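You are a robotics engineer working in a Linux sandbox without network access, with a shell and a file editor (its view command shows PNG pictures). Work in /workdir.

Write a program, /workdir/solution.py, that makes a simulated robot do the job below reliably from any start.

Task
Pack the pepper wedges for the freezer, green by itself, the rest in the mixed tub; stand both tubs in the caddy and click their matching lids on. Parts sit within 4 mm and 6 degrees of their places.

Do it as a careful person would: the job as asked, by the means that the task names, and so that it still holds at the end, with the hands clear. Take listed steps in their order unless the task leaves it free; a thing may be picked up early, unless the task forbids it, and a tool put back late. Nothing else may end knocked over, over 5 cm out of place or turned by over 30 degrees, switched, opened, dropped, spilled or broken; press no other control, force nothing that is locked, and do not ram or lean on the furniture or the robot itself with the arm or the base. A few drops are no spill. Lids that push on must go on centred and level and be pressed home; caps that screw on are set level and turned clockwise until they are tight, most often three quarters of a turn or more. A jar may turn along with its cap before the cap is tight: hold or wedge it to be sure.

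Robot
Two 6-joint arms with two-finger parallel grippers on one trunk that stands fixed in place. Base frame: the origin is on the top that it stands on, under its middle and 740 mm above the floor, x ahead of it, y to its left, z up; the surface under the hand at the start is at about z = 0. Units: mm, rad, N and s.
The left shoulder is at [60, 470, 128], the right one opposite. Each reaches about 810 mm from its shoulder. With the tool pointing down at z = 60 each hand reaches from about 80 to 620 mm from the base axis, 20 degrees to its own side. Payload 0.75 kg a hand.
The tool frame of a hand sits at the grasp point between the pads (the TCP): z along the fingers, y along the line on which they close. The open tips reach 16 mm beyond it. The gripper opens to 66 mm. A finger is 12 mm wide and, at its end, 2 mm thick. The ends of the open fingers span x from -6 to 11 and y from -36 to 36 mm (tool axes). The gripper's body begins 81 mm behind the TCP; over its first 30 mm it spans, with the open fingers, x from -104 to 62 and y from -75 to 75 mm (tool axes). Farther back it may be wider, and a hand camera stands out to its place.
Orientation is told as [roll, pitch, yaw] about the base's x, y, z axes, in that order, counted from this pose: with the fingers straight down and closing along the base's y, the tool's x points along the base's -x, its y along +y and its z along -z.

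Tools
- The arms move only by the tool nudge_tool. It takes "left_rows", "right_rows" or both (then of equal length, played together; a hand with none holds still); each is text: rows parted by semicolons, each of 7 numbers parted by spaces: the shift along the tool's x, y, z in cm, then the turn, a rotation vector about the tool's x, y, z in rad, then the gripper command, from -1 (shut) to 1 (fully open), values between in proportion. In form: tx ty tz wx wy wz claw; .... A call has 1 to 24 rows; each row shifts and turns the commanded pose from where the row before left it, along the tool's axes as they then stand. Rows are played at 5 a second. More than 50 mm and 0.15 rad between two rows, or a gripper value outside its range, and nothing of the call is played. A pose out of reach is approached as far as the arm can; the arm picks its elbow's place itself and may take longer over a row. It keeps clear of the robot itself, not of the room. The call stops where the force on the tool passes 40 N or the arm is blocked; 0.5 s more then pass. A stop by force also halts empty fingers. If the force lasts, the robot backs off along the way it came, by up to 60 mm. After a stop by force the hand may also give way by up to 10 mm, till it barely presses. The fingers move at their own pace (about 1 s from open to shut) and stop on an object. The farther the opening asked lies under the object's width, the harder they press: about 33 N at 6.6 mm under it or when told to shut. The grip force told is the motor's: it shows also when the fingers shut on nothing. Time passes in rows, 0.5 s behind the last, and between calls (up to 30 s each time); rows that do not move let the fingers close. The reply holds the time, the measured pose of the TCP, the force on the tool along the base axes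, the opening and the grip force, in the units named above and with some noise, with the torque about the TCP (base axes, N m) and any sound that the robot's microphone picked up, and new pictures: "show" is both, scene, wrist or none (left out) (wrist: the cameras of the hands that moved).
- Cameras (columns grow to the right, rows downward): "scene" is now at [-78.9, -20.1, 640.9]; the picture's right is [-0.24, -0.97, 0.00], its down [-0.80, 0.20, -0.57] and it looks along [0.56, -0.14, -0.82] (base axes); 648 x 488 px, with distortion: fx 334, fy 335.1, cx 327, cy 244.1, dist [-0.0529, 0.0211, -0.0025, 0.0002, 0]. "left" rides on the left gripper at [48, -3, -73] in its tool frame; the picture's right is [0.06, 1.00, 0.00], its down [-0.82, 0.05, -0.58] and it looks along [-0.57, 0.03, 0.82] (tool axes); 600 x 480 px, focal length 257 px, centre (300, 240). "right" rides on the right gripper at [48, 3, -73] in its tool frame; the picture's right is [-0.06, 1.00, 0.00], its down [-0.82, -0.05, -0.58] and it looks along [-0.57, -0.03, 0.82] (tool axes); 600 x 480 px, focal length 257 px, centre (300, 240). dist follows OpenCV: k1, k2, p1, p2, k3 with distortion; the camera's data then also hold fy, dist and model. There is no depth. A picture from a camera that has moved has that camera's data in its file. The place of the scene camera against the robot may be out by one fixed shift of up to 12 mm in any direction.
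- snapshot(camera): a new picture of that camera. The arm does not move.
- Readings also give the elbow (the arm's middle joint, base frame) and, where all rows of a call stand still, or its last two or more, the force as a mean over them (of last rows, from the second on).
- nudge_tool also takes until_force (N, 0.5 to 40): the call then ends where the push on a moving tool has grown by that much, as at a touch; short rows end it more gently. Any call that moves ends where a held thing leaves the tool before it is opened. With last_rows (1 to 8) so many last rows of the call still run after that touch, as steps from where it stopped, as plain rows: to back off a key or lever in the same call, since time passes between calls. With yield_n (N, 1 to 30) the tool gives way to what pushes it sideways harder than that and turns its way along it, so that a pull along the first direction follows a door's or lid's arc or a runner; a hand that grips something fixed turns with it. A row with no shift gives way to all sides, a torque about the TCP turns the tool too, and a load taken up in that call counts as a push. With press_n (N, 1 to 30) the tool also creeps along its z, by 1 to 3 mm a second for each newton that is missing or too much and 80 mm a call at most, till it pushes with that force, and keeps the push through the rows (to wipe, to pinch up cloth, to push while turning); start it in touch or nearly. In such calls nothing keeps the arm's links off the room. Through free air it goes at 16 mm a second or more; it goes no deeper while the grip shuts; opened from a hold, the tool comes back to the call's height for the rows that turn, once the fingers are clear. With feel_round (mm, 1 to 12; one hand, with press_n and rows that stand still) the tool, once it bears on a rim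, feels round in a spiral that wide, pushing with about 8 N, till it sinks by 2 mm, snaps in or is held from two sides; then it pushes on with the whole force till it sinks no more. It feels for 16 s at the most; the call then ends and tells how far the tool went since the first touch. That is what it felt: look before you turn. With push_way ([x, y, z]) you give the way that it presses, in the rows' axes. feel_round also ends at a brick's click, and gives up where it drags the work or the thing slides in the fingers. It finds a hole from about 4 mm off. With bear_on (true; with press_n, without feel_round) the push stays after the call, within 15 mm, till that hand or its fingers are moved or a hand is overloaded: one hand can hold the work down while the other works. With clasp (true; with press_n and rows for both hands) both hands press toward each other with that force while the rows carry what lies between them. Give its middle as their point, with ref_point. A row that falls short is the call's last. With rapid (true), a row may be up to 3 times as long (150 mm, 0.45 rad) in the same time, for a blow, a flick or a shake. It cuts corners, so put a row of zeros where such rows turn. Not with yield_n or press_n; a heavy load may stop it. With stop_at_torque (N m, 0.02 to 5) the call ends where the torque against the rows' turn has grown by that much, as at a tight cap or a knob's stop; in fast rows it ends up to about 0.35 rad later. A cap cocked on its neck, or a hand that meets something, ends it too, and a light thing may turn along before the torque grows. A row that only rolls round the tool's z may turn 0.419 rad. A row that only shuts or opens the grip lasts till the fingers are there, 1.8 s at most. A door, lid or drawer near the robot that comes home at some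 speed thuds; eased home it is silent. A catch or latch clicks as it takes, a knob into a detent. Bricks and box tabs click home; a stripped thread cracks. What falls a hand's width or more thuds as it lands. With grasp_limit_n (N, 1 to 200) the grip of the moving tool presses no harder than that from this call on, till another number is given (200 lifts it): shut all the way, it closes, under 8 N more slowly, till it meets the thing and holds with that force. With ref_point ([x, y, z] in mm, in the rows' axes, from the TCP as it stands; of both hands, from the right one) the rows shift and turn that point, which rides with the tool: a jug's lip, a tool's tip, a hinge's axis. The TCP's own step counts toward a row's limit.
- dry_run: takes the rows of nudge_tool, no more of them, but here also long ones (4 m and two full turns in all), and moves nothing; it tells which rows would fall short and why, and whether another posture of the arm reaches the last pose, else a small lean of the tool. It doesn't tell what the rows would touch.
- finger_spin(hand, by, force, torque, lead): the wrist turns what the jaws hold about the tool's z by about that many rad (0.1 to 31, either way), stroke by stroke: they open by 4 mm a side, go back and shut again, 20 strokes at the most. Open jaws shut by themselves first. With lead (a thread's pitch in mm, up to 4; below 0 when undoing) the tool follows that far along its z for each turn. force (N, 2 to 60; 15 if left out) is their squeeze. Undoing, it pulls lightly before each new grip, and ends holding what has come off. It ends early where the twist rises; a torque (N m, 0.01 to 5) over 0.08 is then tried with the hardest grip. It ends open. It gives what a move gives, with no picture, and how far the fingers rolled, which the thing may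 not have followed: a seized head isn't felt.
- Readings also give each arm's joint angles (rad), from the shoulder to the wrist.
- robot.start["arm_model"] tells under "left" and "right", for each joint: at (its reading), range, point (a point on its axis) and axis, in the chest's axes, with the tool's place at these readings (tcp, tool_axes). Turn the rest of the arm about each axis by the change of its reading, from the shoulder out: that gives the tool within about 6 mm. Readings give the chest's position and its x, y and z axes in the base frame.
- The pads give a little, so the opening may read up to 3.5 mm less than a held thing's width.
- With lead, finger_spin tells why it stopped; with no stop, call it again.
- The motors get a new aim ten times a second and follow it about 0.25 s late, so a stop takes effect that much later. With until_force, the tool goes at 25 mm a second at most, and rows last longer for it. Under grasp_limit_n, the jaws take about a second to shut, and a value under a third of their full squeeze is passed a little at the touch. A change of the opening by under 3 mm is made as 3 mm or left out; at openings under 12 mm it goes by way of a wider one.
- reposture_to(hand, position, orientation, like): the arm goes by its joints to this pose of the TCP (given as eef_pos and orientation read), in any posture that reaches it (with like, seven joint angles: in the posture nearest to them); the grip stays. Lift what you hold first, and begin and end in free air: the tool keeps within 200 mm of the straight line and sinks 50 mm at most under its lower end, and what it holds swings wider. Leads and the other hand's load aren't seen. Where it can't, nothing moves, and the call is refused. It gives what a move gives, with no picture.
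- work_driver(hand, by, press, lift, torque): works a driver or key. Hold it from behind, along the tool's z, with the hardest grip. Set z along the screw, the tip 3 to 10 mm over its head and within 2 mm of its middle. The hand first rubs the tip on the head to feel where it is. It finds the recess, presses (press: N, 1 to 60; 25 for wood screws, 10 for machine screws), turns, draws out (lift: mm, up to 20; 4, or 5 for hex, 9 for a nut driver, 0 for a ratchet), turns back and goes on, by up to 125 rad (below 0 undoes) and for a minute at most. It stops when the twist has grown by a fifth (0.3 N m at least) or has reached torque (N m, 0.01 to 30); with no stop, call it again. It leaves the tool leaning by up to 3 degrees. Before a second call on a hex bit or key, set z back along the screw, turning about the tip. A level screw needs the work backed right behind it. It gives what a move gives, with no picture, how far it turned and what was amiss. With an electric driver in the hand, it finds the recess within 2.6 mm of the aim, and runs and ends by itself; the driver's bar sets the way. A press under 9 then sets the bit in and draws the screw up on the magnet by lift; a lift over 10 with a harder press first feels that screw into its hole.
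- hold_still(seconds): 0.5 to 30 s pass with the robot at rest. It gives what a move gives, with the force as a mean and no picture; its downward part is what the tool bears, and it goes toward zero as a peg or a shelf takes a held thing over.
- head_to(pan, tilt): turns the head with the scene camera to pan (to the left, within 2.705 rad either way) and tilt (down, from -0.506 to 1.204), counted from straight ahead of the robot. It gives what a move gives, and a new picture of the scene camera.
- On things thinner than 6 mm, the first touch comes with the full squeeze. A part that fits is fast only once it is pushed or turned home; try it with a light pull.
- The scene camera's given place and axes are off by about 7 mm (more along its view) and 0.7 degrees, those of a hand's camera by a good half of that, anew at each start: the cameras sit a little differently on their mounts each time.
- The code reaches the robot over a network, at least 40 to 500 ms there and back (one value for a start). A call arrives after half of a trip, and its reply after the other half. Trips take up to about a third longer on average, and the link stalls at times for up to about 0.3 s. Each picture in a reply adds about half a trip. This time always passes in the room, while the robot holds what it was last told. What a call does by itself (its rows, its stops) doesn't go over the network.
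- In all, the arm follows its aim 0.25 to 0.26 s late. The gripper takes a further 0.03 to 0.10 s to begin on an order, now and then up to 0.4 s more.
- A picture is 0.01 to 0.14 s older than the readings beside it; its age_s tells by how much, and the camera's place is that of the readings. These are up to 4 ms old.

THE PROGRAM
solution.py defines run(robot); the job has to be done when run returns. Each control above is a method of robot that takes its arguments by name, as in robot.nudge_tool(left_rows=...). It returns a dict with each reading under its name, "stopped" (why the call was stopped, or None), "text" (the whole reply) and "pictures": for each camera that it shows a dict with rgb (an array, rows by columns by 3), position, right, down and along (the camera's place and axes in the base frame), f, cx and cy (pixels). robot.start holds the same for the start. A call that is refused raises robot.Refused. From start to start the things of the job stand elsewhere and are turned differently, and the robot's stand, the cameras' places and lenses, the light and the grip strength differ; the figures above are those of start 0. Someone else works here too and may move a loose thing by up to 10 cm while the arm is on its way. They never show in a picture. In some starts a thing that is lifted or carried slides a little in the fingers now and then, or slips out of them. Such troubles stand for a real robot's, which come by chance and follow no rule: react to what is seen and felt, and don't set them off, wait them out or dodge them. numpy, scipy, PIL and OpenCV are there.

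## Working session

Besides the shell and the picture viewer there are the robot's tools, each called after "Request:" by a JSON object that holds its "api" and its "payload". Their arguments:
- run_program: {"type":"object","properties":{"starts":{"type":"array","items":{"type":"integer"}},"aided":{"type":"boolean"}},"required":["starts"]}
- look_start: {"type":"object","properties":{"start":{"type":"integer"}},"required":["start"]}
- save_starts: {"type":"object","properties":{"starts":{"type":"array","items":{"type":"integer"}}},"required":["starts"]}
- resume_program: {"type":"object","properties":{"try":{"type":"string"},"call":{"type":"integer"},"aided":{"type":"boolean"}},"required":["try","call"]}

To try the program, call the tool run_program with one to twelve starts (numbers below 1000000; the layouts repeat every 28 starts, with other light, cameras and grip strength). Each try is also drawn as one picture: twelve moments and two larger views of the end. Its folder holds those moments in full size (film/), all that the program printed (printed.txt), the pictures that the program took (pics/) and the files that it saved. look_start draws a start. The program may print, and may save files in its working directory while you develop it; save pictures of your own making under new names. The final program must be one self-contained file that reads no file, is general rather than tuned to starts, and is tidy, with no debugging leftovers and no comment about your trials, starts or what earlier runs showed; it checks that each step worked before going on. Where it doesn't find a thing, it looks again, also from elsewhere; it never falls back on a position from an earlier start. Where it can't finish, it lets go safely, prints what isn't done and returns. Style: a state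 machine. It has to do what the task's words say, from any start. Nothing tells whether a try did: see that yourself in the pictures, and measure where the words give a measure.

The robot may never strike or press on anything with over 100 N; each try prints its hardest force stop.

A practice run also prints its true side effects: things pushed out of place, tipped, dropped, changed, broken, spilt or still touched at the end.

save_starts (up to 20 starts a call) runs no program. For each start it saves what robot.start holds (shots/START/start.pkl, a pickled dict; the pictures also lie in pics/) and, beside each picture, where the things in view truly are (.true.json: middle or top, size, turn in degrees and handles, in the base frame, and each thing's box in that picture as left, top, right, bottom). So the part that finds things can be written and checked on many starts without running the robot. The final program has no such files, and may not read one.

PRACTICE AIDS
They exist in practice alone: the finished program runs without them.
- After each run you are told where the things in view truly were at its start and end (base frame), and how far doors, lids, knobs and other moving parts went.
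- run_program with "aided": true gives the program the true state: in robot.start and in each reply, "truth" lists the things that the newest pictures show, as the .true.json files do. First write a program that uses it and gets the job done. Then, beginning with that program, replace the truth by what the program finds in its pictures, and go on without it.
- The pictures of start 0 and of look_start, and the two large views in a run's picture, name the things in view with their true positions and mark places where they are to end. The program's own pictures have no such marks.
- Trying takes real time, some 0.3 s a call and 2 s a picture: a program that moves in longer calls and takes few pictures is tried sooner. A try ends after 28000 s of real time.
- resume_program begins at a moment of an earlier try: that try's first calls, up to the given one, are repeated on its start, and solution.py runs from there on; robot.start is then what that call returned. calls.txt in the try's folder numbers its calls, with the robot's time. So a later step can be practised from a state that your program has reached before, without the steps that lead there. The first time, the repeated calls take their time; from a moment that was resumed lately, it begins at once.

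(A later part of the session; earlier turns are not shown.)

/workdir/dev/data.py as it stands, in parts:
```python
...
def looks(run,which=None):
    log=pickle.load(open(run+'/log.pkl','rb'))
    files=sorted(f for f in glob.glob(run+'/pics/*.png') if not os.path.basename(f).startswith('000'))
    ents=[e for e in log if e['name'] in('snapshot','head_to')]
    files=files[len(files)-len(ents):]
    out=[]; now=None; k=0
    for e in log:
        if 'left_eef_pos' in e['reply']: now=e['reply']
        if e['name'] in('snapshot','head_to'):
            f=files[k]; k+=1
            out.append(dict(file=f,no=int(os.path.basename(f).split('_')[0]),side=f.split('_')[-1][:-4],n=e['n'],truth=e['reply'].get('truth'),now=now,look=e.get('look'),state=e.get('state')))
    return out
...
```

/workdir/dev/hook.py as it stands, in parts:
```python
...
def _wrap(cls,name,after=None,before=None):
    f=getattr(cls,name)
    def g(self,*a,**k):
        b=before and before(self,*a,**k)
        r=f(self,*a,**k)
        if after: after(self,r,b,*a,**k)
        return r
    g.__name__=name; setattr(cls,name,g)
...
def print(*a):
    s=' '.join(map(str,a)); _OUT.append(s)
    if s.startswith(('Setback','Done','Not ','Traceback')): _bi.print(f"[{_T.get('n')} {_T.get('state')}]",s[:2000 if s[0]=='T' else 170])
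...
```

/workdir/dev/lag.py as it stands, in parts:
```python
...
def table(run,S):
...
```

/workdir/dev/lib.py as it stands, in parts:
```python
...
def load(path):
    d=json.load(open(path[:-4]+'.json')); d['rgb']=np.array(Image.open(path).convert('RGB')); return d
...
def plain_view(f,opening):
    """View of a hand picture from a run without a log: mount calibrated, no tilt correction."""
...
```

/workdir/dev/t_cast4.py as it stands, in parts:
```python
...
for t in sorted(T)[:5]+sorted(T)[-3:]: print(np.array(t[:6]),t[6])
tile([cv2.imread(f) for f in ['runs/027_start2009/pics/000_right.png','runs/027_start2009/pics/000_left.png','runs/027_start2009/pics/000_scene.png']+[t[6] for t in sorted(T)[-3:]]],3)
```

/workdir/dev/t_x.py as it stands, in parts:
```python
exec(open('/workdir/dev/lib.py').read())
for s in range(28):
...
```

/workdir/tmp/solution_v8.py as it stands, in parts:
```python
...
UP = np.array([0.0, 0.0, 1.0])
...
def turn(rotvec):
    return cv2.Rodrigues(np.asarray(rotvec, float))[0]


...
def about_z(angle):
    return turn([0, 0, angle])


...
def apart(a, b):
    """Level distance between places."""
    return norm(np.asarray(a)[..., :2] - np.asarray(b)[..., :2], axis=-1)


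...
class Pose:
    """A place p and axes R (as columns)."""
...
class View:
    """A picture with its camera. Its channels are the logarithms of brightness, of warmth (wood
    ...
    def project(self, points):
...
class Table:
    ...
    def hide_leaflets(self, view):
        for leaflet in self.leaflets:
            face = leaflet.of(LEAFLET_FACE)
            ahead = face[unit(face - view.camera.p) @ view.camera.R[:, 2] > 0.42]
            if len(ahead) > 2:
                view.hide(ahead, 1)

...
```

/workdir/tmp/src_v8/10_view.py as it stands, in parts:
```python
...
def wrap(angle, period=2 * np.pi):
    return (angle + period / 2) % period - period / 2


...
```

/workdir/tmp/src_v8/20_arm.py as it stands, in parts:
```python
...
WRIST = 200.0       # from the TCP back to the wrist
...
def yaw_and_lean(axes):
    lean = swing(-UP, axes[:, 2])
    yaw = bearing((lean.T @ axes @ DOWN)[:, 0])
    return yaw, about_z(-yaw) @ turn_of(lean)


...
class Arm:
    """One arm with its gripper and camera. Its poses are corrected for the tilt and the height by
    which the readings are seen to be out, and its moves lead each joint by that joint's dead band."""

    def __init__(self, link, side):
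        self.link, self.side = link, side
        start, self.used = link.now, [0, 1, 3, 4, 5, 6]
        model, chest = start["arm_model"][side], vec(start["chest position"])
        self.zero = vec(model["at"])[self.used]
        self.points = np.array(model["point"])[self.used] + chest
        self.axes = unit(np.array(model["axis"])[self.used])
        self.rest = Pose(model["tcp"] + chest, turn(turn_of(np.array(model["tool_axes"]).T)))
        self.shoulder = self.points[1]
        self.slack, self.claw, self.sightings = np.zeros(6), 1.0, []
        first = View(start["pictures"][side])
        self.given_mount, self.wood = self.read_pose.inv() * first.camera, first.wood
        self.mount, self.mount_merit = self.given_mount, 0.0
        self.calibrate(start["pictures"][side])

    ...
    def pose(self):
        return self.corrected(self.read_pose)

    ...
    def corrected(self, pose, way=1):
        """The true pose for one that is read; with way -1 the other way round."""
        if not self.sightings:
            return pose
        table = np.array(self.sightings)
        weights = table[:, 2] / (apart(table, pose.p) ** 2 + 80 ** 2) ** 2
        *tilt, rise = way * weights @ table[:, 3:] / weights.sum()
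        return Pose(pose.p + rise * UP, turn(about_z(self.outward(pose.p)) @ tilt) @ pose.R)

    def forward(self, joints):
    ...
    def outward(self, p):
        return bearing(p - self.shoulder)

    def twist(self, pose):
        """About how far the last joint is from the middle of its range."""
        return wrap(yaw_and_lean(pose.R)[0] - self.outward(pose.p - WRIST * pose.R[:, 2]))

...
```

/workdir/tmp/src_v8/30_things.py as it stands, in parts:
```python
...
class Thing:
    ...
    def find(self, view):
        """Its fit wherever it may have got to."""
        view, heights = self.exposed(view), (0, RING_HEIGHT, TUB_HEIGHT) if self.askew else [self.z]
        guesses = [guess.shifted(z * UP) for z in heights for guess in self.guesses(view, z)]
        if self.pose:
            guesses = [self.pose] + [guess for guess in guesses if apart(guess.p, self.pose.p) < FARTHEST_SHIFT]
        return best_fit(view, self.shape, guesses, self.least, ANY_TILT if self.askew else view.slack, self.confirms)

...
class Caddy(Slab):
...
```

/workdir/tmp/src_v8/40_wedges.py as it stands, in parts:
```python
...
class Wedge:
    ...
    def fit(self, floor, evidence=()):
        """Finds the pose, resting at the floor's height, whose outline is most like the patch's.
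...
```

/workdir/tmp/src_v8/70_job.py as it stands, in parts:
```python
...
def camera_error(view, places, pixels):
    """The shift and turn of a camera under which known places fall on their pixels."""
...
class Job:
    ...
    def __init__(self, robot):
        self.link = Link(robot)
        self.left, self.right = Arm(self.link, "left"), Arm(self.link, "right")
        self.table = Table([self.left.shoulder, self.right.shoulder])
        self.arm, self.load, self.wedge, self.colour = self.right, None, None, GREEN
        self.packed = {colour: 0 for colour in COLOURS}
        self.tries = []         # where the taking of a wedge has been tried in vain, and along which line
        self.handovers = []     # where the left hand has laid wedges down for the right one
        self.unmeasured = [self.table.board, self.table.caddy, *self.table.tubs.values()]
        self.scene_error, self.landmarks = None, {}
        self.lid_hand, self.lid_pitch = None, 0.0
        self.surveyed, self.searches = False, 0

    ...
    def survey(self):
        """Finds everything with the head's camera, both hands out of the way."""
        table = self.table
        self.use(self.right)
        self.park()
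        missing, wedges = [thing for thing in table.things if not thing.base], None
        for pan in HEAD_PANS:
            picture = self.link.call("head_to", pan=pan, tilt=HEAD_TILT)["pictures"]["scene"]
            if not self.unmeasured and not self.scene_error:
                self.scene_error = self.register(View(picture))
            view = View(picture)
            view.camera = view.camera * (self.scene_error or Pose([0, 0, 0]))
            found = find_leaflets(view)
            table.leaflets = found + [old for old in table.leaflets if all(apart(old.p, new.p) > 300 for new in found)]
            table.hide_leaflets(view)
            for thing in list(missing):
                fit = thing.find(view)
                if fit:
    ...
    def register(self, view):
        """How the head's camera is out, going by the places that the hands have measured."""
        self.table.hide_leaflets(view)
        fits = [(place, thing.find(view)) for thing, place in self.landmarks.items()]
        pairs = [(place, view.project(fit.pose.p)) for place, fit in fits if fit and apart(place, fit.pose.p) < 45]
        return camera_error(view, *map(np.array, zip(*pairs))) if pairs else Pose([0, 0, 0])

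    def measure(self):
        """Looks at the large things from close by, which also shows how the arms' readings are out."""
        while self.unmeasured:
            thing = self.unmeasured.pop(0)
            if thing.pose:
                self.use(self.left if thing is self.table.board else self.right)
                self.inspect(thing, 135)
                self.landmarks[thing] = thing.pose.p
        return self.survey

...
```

View /workdir/tmp/a.png

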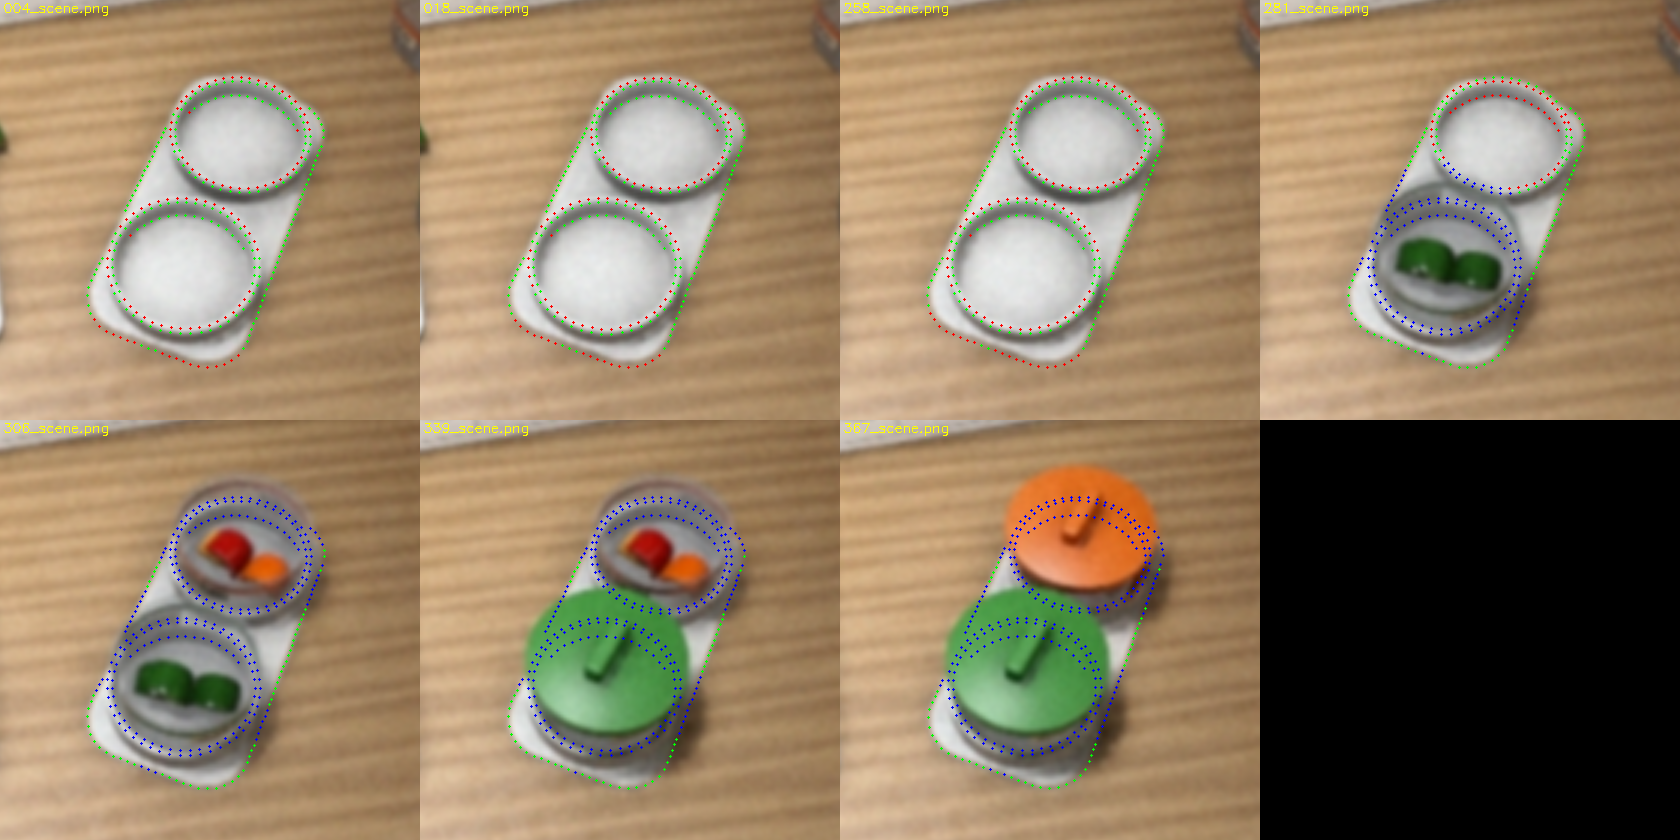

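```bash
cd /workdir && cat > /tmp/l.py <<'E'
exec(open('/workdir/dev/lib.py').read())
import re
for r,true,lid in (('038_start5035',146,'-6.5'),('037_start5029',-89,'+4'),('037_start5030',-90,'+2'),('038_start5036',-90,'0'),('037_start5032',168,'+1.5'),('035_start5021',45,'+2')):
    r='runs/'+r
    fs=sorted(glob.glob(r+'/pics/*.png')); sc=[i for i,f in enumerate(fs) if 'scene' in f]
    out=[]
    for f in [f for f in fs if f.endswith('right.png')][1:2]+[fs[i+1] for i in sc[-5:-3]]:
        if 'right' not in f: continue
        v=plain_view(f,40); c=Caddy(); fit=c.find(v)
        if fit: out.append((f[-13:-10],round(float(np.degrees(wrap(fit.pose.yaw-np.radians(true),np.pi))),1),round(float(fit.merit),2)))
    print(r,'lid error',lid,out)
E
python3 /tmp/l.py
```

```text
runs/038_start5035 lid error -6.5 [('011', 5.7, 0.56), ('260', 5.7, 0.59), ('283', 5.7, 0.47)]
runs/037_start5029 lid error +4 [('010', -3.0, 0.49), ('205', -3.0, 0.49), ('229', -3.0, 0.51)]
runs/037_start5030 lid error +2 [('010', -2.7, 0.58), ('272', -2.8, 0.56), ('295', -2.8, 0.48)]
runs/038_start5036 lid error 0 [('010', -0.5, 0.62), ('283', -0.5, 0.63), ('306', -0.6, 0.52)]
runs/037_start5032 lid error +1.5 [('010', -1.2, 0.5), ('268', -1.0, 0.6), ('291', -0.9, 0.54)]
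runs/035_start5021 lid error +2 [('010', -1.9, 0.43), ('247', -44.6, 0.34)]
```

```bash
cd /workdir
python3 - <<'E'
p='src/20_arm.py'; s=open(p).read()
def rep(a,b):
    global s
    assert s.count(a)==1,a
    s=s.replace(a,b)
rep('''    """One arm with its gripper and camera. Its poses are corrected for the tilt and the height by
    which''','''    """One arm with its gripper and camera. Its poses are corrected for the tilt, turn and height by
    which''')
rep("self.slack, self.claw, self.sightings = np.zeros(6), 1.0, []","self.slack, self.claw, self.sightings, self.yaw_error = np.zeros(6), 1.0, [], 0.0")
rep('''        *tilt, rise = way * weights @ table[:, 3:] / weights.sum()
        return Pose(pose.p + rise * UP, turn(about_z(self.outward(pose.p)) @ tilt) @ pose.R)
''','''        *tilt, rise = weights @ table[:, 3:] / weights.sum()
        error = about_z(self.yaw_error) @ turn(about_z(self.outward(pose.p)) @ tilt)
        return Pose(pose.p + way * rise * UP, (error if way > 0 else error.T) @ pose.R)
''')
rep("return wrap(yaw_and_lean(pose.R)[0] - self.outward(pose.p - WRIST * pose.R[:, 2]))","return wrap(yaw_and_lean(pose.R)[0] - self.yaw_error - self.outward(pose.p - WRIST * pose.R[:, 2]))")
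open(p,'w').write(s)
p='src/70_job.py'; s=open(p).read()
rep('''        """How the head's camera is out, going by the places that the hands have measured."""
        self.table.hide_leaflets(view)
        fits = [(place, thing.find(view)) for thing, place in self.landmarks.items()]
        pairs = [(place, view.project(fit.pose.p)) for place, fit in fits if fit and apart(place, fit.pose.p) < 45]
        return camera_error(view, *map(np.array, zip(*pairs))) if pairs else Pose([0, 0, 0])
''','''        """Compares the head's picture with what the hands have measured. The hands are the better
        judges of places and the head of turns, so each corrects the other."""
        self.table.hide_leaflets(view)
        pairs = []
        for thing, pose, arm in self.landmarks:
            fit = thing.find(view)
            if fit and apart(pose.p, fit.pose.p) < 45:
                pairs.append((pose.p, view.project(fit.pose.p)))
                turned = wrap(fit.pose.yaw - pose.yaw, np.pi)
                if isinstance(thing, Slab) and abs(turned) < 0.16:
                    arm.yaw_error = turned
        self.scene_error = camera_error(view, *map(np.array, zip(*pairs))) if pairs else Pose([0, 0, 0])
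''')
rep("self.scene_error = self.register(View(picture))","self.register(View(picture))")
rep("self.scene_error, self.landmarks = None, {}","self.scene_error, self.landmarks = None, []")
rep("self.landmarks[thing] = thing.pose.p","self.landmarks.append((thing, thing.pose, self.arm))")
open(p,'w').write(s)
E
grep -n "landmarks" src/*.py dev/hook.py; cat >> dev/hook.py <<'E'
_wrap(Job,'register',lambda self,r,b,view:_bi.print('yaw errors L %.1f R %.1f'%(np.degrees(self.left.yaw_error),np.degrees(self.right.yaw_error))))
E
./build.sh dev/hook.py && python3 -c "import solution"
```

```text
src/70_job.py:52:        self.scene_error, self.landmarks = None, []
src/70_job.py:229:        for thing, pose, arm in self.landmarks:
src/70_job.py:245:                self.landmarks.append((thing, thing.pose, self.arm))
```

Request:
{"api": "run_program", "payload": {"starts": [5035,5029,4009,2004,2009], "aided": true}}

```text
start 5035: the program ran to its end; ended at 744 s after 327 calls; force stops 0; side effects: none; picture: runs/039_start5035/film.png
truly, at the start (base frame, mm): freezer caddy middle [278.0, -132.0, 11.0], turned 146.0 degrees; green pepper tub middle [231.0, -315.0, 27.0], turned -98.0 degrees; mixed pepper tub middle [395.0, -352.0, 27.0], turned 0.0 degrees; green pepper wedge middle [178.0, 110.0, 8.0], turned -10.0 degrees; green pepper wedge middle [268.0, 199.0, 8.0], turned 6.0 degrees; green pepper wedge middle [367.0, 19.0, 12.0], turned -73.0 degrees; red pepper wedge middle [217.0, 174.0, 18.0], turned 161.0 degrees; orange pepper wedge middle [334.0, 121.0, 18.0], turned 140.0 degrees; yellow pepper wedge middle [388.0, 207.0, 8.0], turned 20.0 degrees; tub lid middle [460.0, -471.0, 13.0], turned -178.0 degrees; tub lid middle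 [223.0, -454.0, 13.0], turned -103.0 degrees; small white chopping board middle [323.0, 104.0, 5.0], turned -90.0 degrees; leaflet middle [576.0, -151.0, 133.0], turned -89.0 degrees; rice ball middle [393.0, 329.0, 23.0], turned 50.0 degrees; rice ball middle [323.0, 339.0, 23.0], turned -20.0 degrees; rice ball middle [253.0, 329.0, 23.0], turned -90.0 degrees
truly, at the end (base frame, mm): freezer caddy middle [282.0, -130.0, 11.0], turned 147.0 degrees; green pepper tub middle [235.0, -98.0, 31.0], turned -67.0 degrees; mixed pepper tub middle [332.0, -160.0, 31.0], turned 34.0 degrees; red pepper wedge middle [342.0, -159.0, 24.0], turned 50.0 degrees; yellow pepper wedge middle [319.0, -177.0, 16.0], turned -127.0 degrees; tub lid middle [235.0, -98.0, 65.0], turned -34.0 degrees; tub lid middle [332.0, -160.0, 65.0], turned 146.0 degrees; pepper roaster middle [308.0, 559.0, 16.0], turned -90.0 degrees; rice ball middle [323.0, 339.0, 23.0], turned -20.0 degrees; rice ball middle [253.0, 329.0, 23.0], turned -90.0 degrees; oblong plate middle [323.0, 334.0, 6.0], turned -90.0 degrees; rice ball middle [393.0, 329.0, 23.0], turned 50.0 degrees; leaflet middle [582.0, 539.0, 133.0], turned -90.0 degrees
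yaw errors L -2.4 R -5.6
[327 withdraw] Done: no wedge lies loose; both tubs are in the caddy and shut.
calls 327 t 743.3 cpu 31 MB 161

start 5029: the program ran to its end; ended at 512 s after 272 calls; force stops 0; side effects: none; picture: runs/039_start5029/film.png
truly, at the start (base frame, mm): freezer caddy middle [376.0, -156.0, 11.0], turned -89.0 degrees; green pepper tub middle [244.0, -322.0, 27.0], turned 95.0 degrees; mixed pepper tub middle [444.0, -379.0, 27.0], turned -99.0 degrees; green pepper wedge middle [253.0, -75.0, 8.0], turned 31.0 degrees; green pepper wedge middle [231.0, 97.0, 18.0], turned -47.0 degrees; green pepper wedge middle [500.0, -62.0, 8.0], turned 166.0 degrees; red pepper wedge middle [156.0, 104.0, 18.0], turned 33.0 degrees; orange pepper wedge middle [216.0, 17.0, 18.0], turned -73.0 degrees; yellow pepper wedge middle [335.0, 41.0, 18.0], turned -109.0 degrees; tub lid middle [599.0, -528.0, 13.0], turned 9.0 degrees; tub lid middle [249.0, -483.0, 13.0], turned -160.0 degrees; small white chopping board middle [262.0, 84.0, 5.0], turned -93.0 degrees; rice ball middle [303.0, 279.0, 23.0], turned -90.0 degrees; rice ball middle [373.0, 289.0, 23.0], turned -20.0 degrees; oblong plate middle [373.0, 284.0, 6.0], turned -90.0 degrees; rice ball middle [443.0, 279.0, 23.0], turned 50.0 degrees
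truly, at the end (base frame, mm): freezer caddy middle [381.0, -151.0, 11.0], turned -89.0 degrees; green pepper tub middle [378.0, -94.0, 31.0], turned 96.0 degrees; mixed pepper tub middle [384.0, -208.0, 31.0], turned -67.0 degrees; green pepper wedge middle [386.0, -90.0, 23.0], turned -128.0 degrees; red pepper wedge middle [383.0, -200.0, 24.0], turned 45.0 degrees; orange pepper wedge middle [367.0, -222.0, 16.0], turned -135.0 degrees; yellow pepper wedge middle [388.0, -189.0, 16.0], turned -53.0 degrees; tub lid middle [378.0, -94.0, 65.0], turned 91.0 degrees; tub lid middle [384.0, -208.0, 65.0], turned -88.0 degrees; pepper roaster middle [358.0, 509.0, 16.0], turned -90.0 degrees; rice ball middle [303.0, 279.0, 23.0], turned -90.0 degrees; rice ball middle [373.0, 289.0, 23.0], turned -20.0 degrees; oblong plate middle [373.0, 284.0, 6.0], turned -90.0 degrees; rice ball middle [443.0, 279.0, 23.0], turned 50.0 degrees; leaflet middle [632.0, 489.0, 133.0], turned -90.0 degrees; bamboo chopping board middle [378.0, 771.0, 5.0], turned -90.0 degrees
yaw errors L 2.9 R 2.8
[272 withdraw] Done: no wedge lies loose; both tubs are in the caddy and shut.
calls 272 t 512.0 cpu 27 MB 161

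start 4009: the program ran to its end; ended at 520 s after 284 calls; force stops 0; side effects: none; picture: runs/039_start4009/film.png
truly, at the start (base frame, mm): freezer caddy middle [287.0, -168.0, 11.0], turned 36.0 degrees; green pepper tub middle [308.0, -357.0, 27.0], turned -90.0 degrees; mixed pepper tub middle [463.0, -383.0, 27.0], turned -85.0 degrees; green pepper wedge middle [246.0, 48.0, 18.0], turned -56.0 degrees; green pepper wedge middle [297.0, 64.0, 18.0], turned -127.0 degrees; green pepper wedge middle [479.0, -72.0, 8.0], turned -49.0 degrees; red pepper wedge middle [275.0, 153.0, 18.0], turned -154.0 degrees; orange pepper wedge middle [363.0, 33.0, 18.0], turned 95.0 degrees; yellow pepper wedge middle [465.0, 83.0, 18.0], turned 45.0 degrees; tub lid middle [461.0, -542.0, 13.0], turned 139.0 degrees; tub lid middle [259.0, -497.0, 13.0], turned -22.0 degrees; small white chopping board middle [353.0, 67.0, 5.0], turned -98.0 degrees; rice ball middle [303.0, 279.0, 23.0], turned -90.0 degrees; rice ball middle [373.0, 289.0, 23.0], turned -20.0 degrees; oblong plate middle [373.0, 284.0, 6.0], turned -90.0 degrees; leaflet middle [633.0, -169.0, 133.0], turned -89.0 degrees
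truly, at the end (base frame, mm): freezer caddy middle [287.0, -169.0, 11.0], turned 36.0 degrees; green pepper tub middle [333.0, -137.0, 31.0], turned -77.0 degrees; mixed pepper tub middle [240.0, -205.0, 31.0], turned -37.0 degrees; green pepper wedge middle [315.0, -149.0, 16.0], turned -143.0 degrees; red pepper wedge middle [242.0, -190.0, 16.0], turned 58.0 degrees; orange pepper wedge middle [230.0, -225.0, 16.0], turned 54.0 degrees; yellow pepper wedge middle [261.0, -206.0, 19.0], turned 45.0 degrees; tub lid middle [333.0, -137.0, 65.0], turned -145.0 degrees; tub lid middle [240.0, -205.0, 65.0], turned 35.0 degrees; pepper roaster middle [358.0, 509.0, 16.0], turned -90.0 degrees; rice ball middle [303.0, 279.0, 23.0], turned -90.0 degrees; rice ball middle [373.0, 289.0, 23.0], turned -20.0 degrees; cored green pepper middle [378.0, 726.0, 38.0], turned -78.0 degrees; oblong plate middle [373.0, 284.0, 6.0], turned -90.0 degrees; rice ball middle [443.0, 279.0, 23.0], turned 50.0 degrees; cored red pepper middle [466.0, 725.0, 38.0], turned -90.0 degrees
[2 survey] Setback: the left hand stopped in row 15 (left hand): the arm was blocked; the commanded pose is now the measured one
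yaw errors L -4.6 R 1.5
[284 withdraw] Done: no wedge lies loose; both tubs are in the caddy and shut.
calls 284 t 519.4 cpu 27 MB 161

start 2004: the program ran to its end; ended at 574 s after 310 calls; force stops 0; side effects: none; picture: runs/039_start2004/film.png
truly, at the start (base frame, mm): freezer caddy middle [274.0, -105.0, 11.0], turned -161.0 degrees; green pepper tub middle [275.0, -332.0, 27.0], turned -100.0 degrees; mixed pepper tub middle [401.0, -292.0, 27.0], turned -89.0 degrees; green pepper wedge middle [233.0, 29.0, 18.0], turned -176.0 degrees; green pepper wedge middle [280.0, 183.0, 13.0], turned -9.0 degrees; green pepper wedge middle [417.0, 39.0, 18.0], turned 5.0 degrees; red pepper wedge middle [301.0, 233.0, 8.0], turned 49.0 degrees; orange pepper wedge middle [356.0, 44.0, 18.0], turned 23.0 degrees; yellow pepper wedge middle [525.0, 174.0, 8.0], turned -168.0 degrees; tub lid middle [423.0, -432.0, 13.0], turned -129.0 degrees; tub lid middle [264.0, -476.0, 13.0], turned 106.0 degrees; small white chopping board middle [323.0, 89.0, 5.0], turned -85.0 degrees; leaflet middle [620.0, -120.0, 133.0], turned -87.0 degrees; rice ball middle [303.0, 329.0, 23.0], turned -90.0 degrees; rice ball middle [373.0, 339.0, 23.0], turned -20.0 degrees; rice ball middle [443.0, 329.0, 23.0], turned 50.0 degrees
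truly, at the end (base frame, mm): freezer caddy middle [280.0, -100.0, 11.0], turned -161.0 degrees; green pepper tub middle [333.0, -84.0, 31.0], turned -72.0 degrees; mixed pepper tub middle [226.0, -121.0, 31.0], turned -46.0 degrees; green pepper wedge middle [327.0, -102.0, 16.0], turned -121.0 degrees; green pepper wedge middle [318.0, -65.0, 15.0], turned 9.0 degrees; tub lid middle [333.0, -84.0, 65.0], turned -160.0 degrees; tub lid middle [226.0, -121.0, 65.0], turned -161.0 degrees; pepper roaster middle [358.0, 559.0, 16.0], turned -90.0 degrees; rice ball middle [303.0, 329.0, 23.0], turned -90.0 degrees; rice ball middle [373.0, 339.0, 23.0], turned -20.0 degrees; oblong plate middle [373.0, 334.0, 6.0], turned -90.0 degrees; rice ball middle [443.0, 329.0, 23.0], turned 50.0 degrees; cored green pepper middle [378.0, 776.0, 38.0], turned -78.0 degrees; leaflet middle [632.0, 539.0, 133.0], turned -90.0 degrees; cored red pepper middle [466.0, 775.0, 38.0], turned -90.0 degrees; bamboo chopping board middle [378.0, 821.0, 5.0], turned -90.0 degrees
yaw errors L -3.5 R -0.7
[153 pick_wedge] Setback: a wedge is not where it was
[310 withdraw] Done: no wedge lies loose; both tubs are in the caddy and shut.
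calls 310 t 573.6 cpu 29 MB 162

start 2009: the program ran to its end; ended at 664 s after 309 calls; force stops 0; side effects: none; picture: runs/039_start2009/film.png
truly, at the start (base frame, mm): freezer caddy middle [327.0, -43.0, 11.0], turned 2.0 degrees; green pepper tub middle [229.0, -222.0, 27.0], turned -15.0 degrees; mixed pepper tub middle [389.0, -263.0, 27.0], turned -38.0 degrees; green pepper wedge middle [220.0, 65.0, 8.0], turned 103.0 degrees; green pepper wedge middle [342.0, 198.0, 13.0], turned 85.0 degrees; green pepper wedge middle [474.0, 90.0, 23.0], turned -118.0 degrees; red pepper wedge middle [203.0, 132.0, 8.0], turned -21.0 degrees; orange pepper wedge middle [303.0, 58.0, 18.0], turned 142.0 degrees; yellow pepper wedge middle [486.0, 130.0, 18.0], turned -4.0 degrees; tub lid middle [471.0, -431.0, 13.0], turned 7.0 degrees; tub lid middle [311.0, -426.0, 13.0], turned 93.0 degrees; small white chopping board middle [394.0, 123.0, 5.0], turned -88.0 degrees; leaflet middle [631.0, -94.0, 133.0], turned -90.0 degrees; rice ball middle [303.0, 329.0, 23.0], turned -90.0 degrees; rice ball middle [373.0, 339.0, 23.0], turned -20.0 degrees; rice ball middle [443.0, 329.0, 23.0], turned 50.0 degrees
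truly, at the end (base frame, mm): freezer caddy middle [333.0, -45.0, 11.0], turned 3.0 degrees; green pepper tub middle [391.0, -44.0, 31.0], turned -17.0 degrees; mixed pepper tub middle [276.0, -50.0, 31.0], turned -7.0 degrees; green pepper wedge middle [395.0, -50.0, 22.0], turned 151.0 degrees; tub lid middle [391.0, -44.0, 65.0], turned 3.0 degrees; tub lid middle [276.0, -50.0, 65.0], turned 2.0 degrees; pepper roaster middle [358.0, 559.0, 16.0], turned -90.0 degrees; rice ball middle [303.0, 329.0, 23.0], turned -90.0 degrees; rice ball middle [373.0, 339.0, 23.0], turned -20.0 degrees; oblong plate middle [373.0, 334.0, 6.0], turned -90.0 degrees; rice ball middle [443.0, 329.0, 23.0], turned 50.0 degrees; cored yellow pepper middle [290.0, 776.0, 38.0], turned -84.0 degrees; cored green pepper middle [378.0, 776.0, 38.0], turned -78.0 degrees; leaflet middle [632.0, 539.0, 133.0], turned -90.0 degrees; cored red pepper middle [466.0, 775.0, 38.0], turned -90.0 degrees; bamboo chopping board middle [378.0, 821.0, 5.0], turned -90.0 degrees
yaw errors L -3.0 R 0.6
[309 withdraw] Done: no wedge lies loose; both tubs are in the caddy and shut.
calls 309 t 663.2 cpu 31 MB 160
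```

```bash
cd /workdir && ls runs | tail -5; python3 dev/summ.py 039
```

```text
039_start2004
039_start2009
039_start4009
039_start5029
039_start5035
039_start2004 calls 310 Fz 15 lid presses 2 {'board': 0.71, 'caddy': 0.45, 'G': 0.49, 'M': 0.47, 'refit': 0.28, 'Gw': 0.77, 'Mw': 0.77, 'Glid': 0.83, 'Mlid': 0.7} grips [26, 26, 26, 26, 26, 26, 40, 26, 26, 25, 10, 36]
      Setback: a wedge is not where it was
039_start2009 calls 309 Fz 15 lid presses 2 {'board': 0.73, 'caddy': 0.44, 'G': 0.45, 'M': 0.43, 'refit': 0.27, 'Gw': 0.63, 'Mw': 0.72, 'Glid': 0.88, 'Mlid': 0.88} grips [26, 26, 26, 25, 25, 26, 26, 26, 26, 30, 32]
039_start4009 calls 284 Fz 12 lid presses 2 {'board': 0.73, 'caddy': 0.4, 'G': 0.51, 'M': 0.4, 'refit': 0.29, 'Gw': 0.71, 'Mw': 0.81, 'Glid': 0.87, 'Mlid': 0.75} grips [26, 26, 33, 25, 26, 26, 26, 27, 25, 26, 26]
      Setback: the left hand stopped in row 15 (left hand): the arm was blocked; the commanded pose is now the measured one
039_start5029 calls 272 Fz 13 lid presses 2 {'board': 0.76, 'caddy': 0.45, 'G': 0.58, 'M': 0.52, 'refit': 0.3, 'Gw': 0.77, 'Mw': 0.9, 'Glid': 0.88, 'Mlid': 0.81} grips [26, 26, 26, 26, 26, 26, 27, 26, 25]
039_start5035 calls 327 Fz 13 lid presses 2 {'board': 0.68, 'caddy': 0.47, 'G': 0.54, 'M': 0.5, 'refit': 0.29, 'Gw': 0.68, 'Mw': 0.77, 'Glid': 0.88, 'Mlid': 0.82} grips [27, 26, 26, 26, 26, 35, 26, 26, 26, 39, 33, 34, 25, 36, 26, 30, 25]
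```

```bash
cd /workdir && head -14 runs/039_start4009/trace.txt | cut -c1-200; head -6 runs/039_start4009/calls.txt; cat > /tmp/l.py <<'E'
import pickle,numpy as np
for run in ('039_start4009','034_start4009'):
    print('=====',run)
    L=pickle.load(open(f'runs/{run}/log.pkl','rb'))
    for e in L[:4]:
        print('--',e['n'],e['name'],{k:(v if len(str(v))<200 else str(len(v.split(';')))+' rows: '+v[:110]) for k,v in e['args'].items()})
        print('\n'.join(l for l in e['reply']['text'].split('\n') if not l.startswith(('right','chest','head')) and 'gripper' not in l and 'torque' not in l))
E
python3 /tmp/l.py
```

```text
[0] t=0 survey right 
   ! 2 nudge_tool stopped in row 15 (left hand): the arm was blocked; the commanded pose is now the measured one None
Setback: the left hand stopped in row 15 (left hand): the arm was blocked; the commanded pose is now the measured one
[2] t=7 recover left 
[2] t=7 survey left 
     4 to [280. 490. 260.] 2 miss [-2.2  1.9  2.9] 0.4 lean 0 tw -0.1 F [11.0, -0.1, 6.6]
     5 to [ 280. -490.  260.] 2 miss [-1.1  0.5 -2.9] 0.4 lean 0 tw 0.1 F [9.4, -0.5, 4.7]
     wedges [('g', 458, -69, 21), ('m', 452, 80, 13), ('m', 350, 32, 12), ('g', 283, 61, 13), ('m', 258, 152, 17), ('g', 233, 48, 13)] leaflets [array([508.7, 481. ]), array([ 524.6, -170. ])]
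[6] t=15 measure right 
     7 to [338.6  65.5 135. ] 2 miss [-1.1  1.2 -2.7] 1.0 lean 0 tw -0.0 F [-9.4, 14.4, -4.0]
     level tilt [4.2 2.4 0. ] rise -1.8 trust 7 merit 0.73
     sight board True [347.5  64.4   0. ] [-5.5 -2.6] merit 0.73 
     9 to [280. 490. 260.] 2 miss [-4.1  2.4 -0.3] 0.1 lean 0 tw -0.1 F [0.9, -1.7, -9.4]
     10 to [ 271.4 -170.5  135. ] 2 miss [2.9 1.2 2.5] 0.1 lean 0 tw -0.0 F [-5.6, -9.4, -2.1]
1 2.4 s reposture_to
2 6.6 s nudge_tool
3 8.9 s reposture_to
4 11.5 s nudge_tool
5 13.6 s nudge_tool
6 14.9 s head_to
===== 039_start4009
-- 1 reposture_to {'hand': 'left', 'position': [231.76540790149204, 108.65680677909785, 220.0], 'orientation': [0, 0, -0.002], 'like': [1.127, 0.1, 0, 1.4, 0, 1.6, 1.124]}
t: 2.4
left_eef_pos: [282.8, 1.5, 214.7]
left_orientation: [0.056, 0.026, -0.002]
left_force: [-9.2, 17.8, -17.2]
left_joint angles: [1.127, 0.969, 0.0, 0.017, 0.0, 2.218, 1.124]
left_elbow: [181.1, 216.0, 249.0]
-- 2 nudge_tool {'left_rows': '15 rows: -0.2193 1.2899 0.9263 0.0155 -0.0086 0.0002 1.0000; 0.0303 3.1374 -0.1813 -0.0292 0.0132 -0.0020 1.0000; 0.072'}
t: 6.6
left_eef_pos: [413.3, 108.7, 272.8]
left_orientation: [-0.038, -0.032, 0.008]
left_force: [-4.7, 6.9, -6.8]
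left_joint angles: [0.794, 0.855, 0.0, 0.019, 0.007, 2.218, 0.805]
left_elbow: [245.8, 281.1, 279.9]
left joints allow a turn about the tool's z of: [0.0, 0.0]
stops so far: 1
stopped in row 15 (left hand): the arm was blocked; the commanded pose is now the measured one
-- 3 reposture_to {'hand': 'left', 'position': [339.6983141949375, 183.94746366484173, 272.8], 'orientation': [0, 0, 0.008], 'like': [0.794, 0.1, 0, 1.4, 0, 1.6, 0.805]}
t: 8.9
left_eef_pos: [341.8, 181.2, 262.3]
left_orientation: [0.007, 0.012, 0.005]
left_force: [1.9, -1.8, -1.5]
left_joint angles: [0.796, 0.175, 0.0, 1.234, 0.005, 1.749, 0.799]
left_elbow: [137.1, 391.0, 412.9]
stops so far: 1
-- 4 nudge_tool {'left_rows': '10 rows: 0.3663 1.6275 -0.4461 0.0102 -0.0118 0.0012 1.0000; 0.6073 3.0710 0.1288 -0.0025 -0.0015 0.0004 1.0000; 0.8770'}
t: 11.5
left_eef_pos: [277.8, 491.9, 262.9]
left_orientation: [0.003, 0.005, 0.005]
left_force: [11.0, -0.1, 6.6]
left_joint angles: [-0.094, -0.452, 0.0, 1.894, -0.005, 1.705, -0.091]
left_elbow: [-16.8, 463.0, 424.1]
left joints allow a turn about the tool's z of: [2.967, -3.142]
stops so far: 1
===== 034_start4009
-- 1 reposture_to {'hand': 'left', 'position': [231.76540790149204, 108.65680677909785, 220.0], 'orientation': [0, 0, -0.002], 'like': [1.127, 0.1, 0, 1.4, 0, 1.6, 1.124]}
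t: 2.4
left_eef_pos: [232.5, 105.8, 205.6]
left_orientation: [0.035, 0.018, -0.005]
left_force: [7.5, -17.0, 6.0]
left_joint angles: [1.127, 0.176, 0.0, 1.421, 0.002, 1.585, 1.122]
left_elbow: [108.1, 370.0, 413.0]
-- 2 nudge_tool {'left_rows': '12 rows: -0.1704 1.5756 -0.6039 0.0142 -0.0084 0.0008 1.0000; -0.3496 2.9987 -0.2525 -0.0003 -0.0030 -0.0004 1.0000; -0'}
t: 5.4
left_eef_pos: [276.2, 489.4, 256.9]
left_orientation: [-0.021, 0.003, 0.005]
left_force: [-6.9, -1.9, -8.9]
left_joint angles: [-0.106, -0.459, 0.0, 1.92, 0.019, 1.689, -0.101]
left_elbow: [-19.2, 461.1, 422.9]
left joints allow a turn about the tool's z of: [2.793, -3.142]
-- 3 nudge_tool {'right_rows': '7 rows: 0.8618 -1.4618 -0.3862 -0.0008 -0.0034 -0.0008 1.0000; 1.1624 -2.7128 -0.2772 0.0012 -0.0007 0.0004 1.0000; 1.'}
t: 7.5
left_eef_pos: [276.6, 489.5, 257.4]
left_orientation: [-0.021, 0.003, 0.005]
left_force: [-7.1, -2.3, -7.0]
left_joint angles: [-0.108, -0.459, 0.0, 1.916, 0.021, 1.689, -0.101]
left_elbow: [-19.2, 461.1, 422.9]
-- 4 head_to {'pan': -0.2, 'tilt': 0.95}
t: 8.8
left_eef_pos: [276.8, 489.5, 257.9]
left_orientation: [-0.021, 0.002, 0.005]
left_force: [-6.6, -1.9, -5.8]
left_joint angles: [-0.108, -0.459, 0.0, 1.916, 0.021, 1.689, -0.101]
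left_elbow: [-19.2, 461.1, 422.9]
```

```bash
cd /workdir && diff -r tmp/src_v8 src; grep -n "grip (0, 6)\|Setback\|^\[" runs/039_start5035/trace.txt | head -70 | cut -c1-120
```

```text
diff -r tmp/src_v8/20_arm.py src/20_arm.py
65c65
<     """One arm with its gripper and camera. Its poses are corrected for the tilt and the height by
---
>     """One arm with its gripper and camera. Its poses are corrected for the tilt, turn and height by
77c77
<         self.slack, self.claw, self.sightings = np.zeros(6), 1.0, []
---
>         self.slack, self.claw, self.sightings, self.yaw_error = np.zeros(6), 1.0, [], 0.0
104,105c104,106
<         *tilt, rise = way * weights @ table[:, 3:] / weights.sum()
<         return Pose(pose.p + rise * UP, turn(about_z(self.outward(pose.p)) @ tilt) @ pose.R)
---
>         *tilt, rise = weights @ table[:, 3:] / weights.sum()
>         error = about_z(self.yaw_error) @ turn(about_z(self.outward(pose.p)) @ tilt)
>         return Pose(pose.p + way * rise * UP, (error if way > 0 else error.T) @ pose.R)
136c137
<         return wrap(yaw_and_lean(pose.R)[0] - self.outward(pose.p - WRIST * pose.R[:, 2]))
---
>         return wrap(yaw_and_lean(pose.R)[0] - self.yaw_error - self.outward(pose.p - WRIST * pose.R[:, 2]))
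diff -r tmp/src_v8/70_job.py src/70_job.py
52c52
<         self.scene_error, self.landmarks = None, {}
---
>         self.scene_error, self.landmarks = None, []
199c199
<                 self.scene_error = self.register(View(picture))
---
>                 self.register(View(picture))
225c225,226
<         """How the head's camera is out, going by the places that the hands have measured."""
---
>         """Compares the head's picture with what the hands have measured. The hands are the better
>         judges of places and the head of turns, so each corrects the other."""
227,229c228,236
<         fits = [(place, thing.find(view)) for thing, place in self.landmarks.items()]
<         pairs = [(place, view.project(fit.pose.p)) for place, fit in fits if fit and apart(place, fit.pose.p) < 45]
<         return camera_error(view, *map(np.array, zip(*pairs))) if pairs else Pose([0, 0, 0])
---
>         pairs = []
>         for thing, pose, arm in self.landmarks:
>             fit = thing.find(view)
>             if fit and apart(pose.p, fit.pose.p) < 45:
>                 pairs.append((pose.p, view.project(fit.pose.p)))
>                 turned = wrap(fit.pose.yaw - pose.yaw, np.pi)
>                 if isinstance(thing, Slab) and abs(turned) < 0.16:
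>                     arm.yaw_error = turned
>         self.scene_error = camera_error(view, *map(np.array, zip(*pairs))) if pairs else Pose([0, 0, 0])
238c245
<                 self.landmarks[thing] = thing.pose.p
---
>                 self.landmarks.append((thing, thing.pose, self.arm))
1:[0] t=0 survey right 
5:[3] t=8 measure right 
19:[12] t=28 survey right 
22:[14] t=33 pick_wedge left ('green', array([369.7,  22.9,  12. ]))
30:     grip (0, 6) 27.4
32:[23] t=54 relay_wedge left 
38:[28] t=64 pick_wedge left ('mixed', array([381.9, 207.2,  12. ]))
48:     grip (0, 6) 25.5
50:[38] t=86 relay_wedge left 
57:[45] t=107 pick_wedge right ('green', array([262.1,  -6.5,  15.9]))
67:     grip (0, 6) 26.3
69:[55] t=127 drop_wedge right 
79:[62] t=141 pick_wedge right ('mixed', array([321.5,  -7.4,   8.8]))
90:     grip (0, 6) 26.3
92:[72] t=162 drop_wedge right 
103:[80] t=181 pick_wedge left ('mixed', array([335.5, 125.3,  12. ]))
114:     grip (0, 6) 26.3
116:[90] t=202 relay_wedge left 
122:[95] t=213 pick_wedge left ('green', array([175. , 112.4,  12. ]))
133:     grip (0, 6) 35.1
135:     grip (0, 6) 25.5
137:[107] t=242 relay_wedge left 
144:[113] t=260 pick_wedge right ('mixed', array([261.2,  -7.2,  10.6]))
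154:     grip (0, 6) 25.9
156:[123] t=280 drop_wedge right 
166:[130] t=295 pick_wedge right ('green', array([321.5,  -7.4,   9.9]))
177:     grip (0, 6) 26.3
179:[140] t=317 drop_wedge right 
190:[148] t=336 pick_wedge left ('green', array([263.5, 200.7,  12. ]))
200:     grip (0, 6) 39.2
202:     grip (0, 6) 32.6
204:[160] t=363 relay_wedge left 
210:[165] t=374 pick_wedge left ('mixed', array([213.9, 178. ,  16.9]))
221:     grip (0, 6) 33.7
223:     grip (0, 6) 25.2
225:[177] t=402 relay_wedge left 
232:[183] t=420 pick_wedge right ('green', array([261.2,  -7.3,   9. ]))
242:     grip (0, 6) 35.5
244:     grip (0, 6) 25.5
246:[195] t=450 drop_wedge right 
256:[202] t=465 pick_wedge right ('mixed', array([322.2, -10.7,   6.9]))
267:     grip (0, 6) 30.0
269:     grip (0, 6) 25.2
271:[214] t=491 drop_wedge right 
281:[221] t=507 survey right 
284:[223] t=512 pick_tub right 
299:[234] t=534 set_tub right 
310:[243] t=552 survey right 
313:[245] t=557 pick_tub right 
328:[256] t=580 set_tub right 
339:[265] t=598 survey right 
342:[267] t=604 sight_lid right 
346:[269] t=607 sight_tub right 
349:[272] t=615 pick_lid right 
358:[280] t=634 press_lid right 
372:[293] t=662 check_lid right 
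374:[295] t=664 survey right 
377:[298] t=673 sight_lid right 
381:[300] t=676 sight_tub right 
384:[302] t=680 pick_lid right 
393:[310] t=703 press_lid right 
406:[323] t=736 check_lid right 
408:[325] t=738 survey right 
411:[327] t=743 withdraw right 
```

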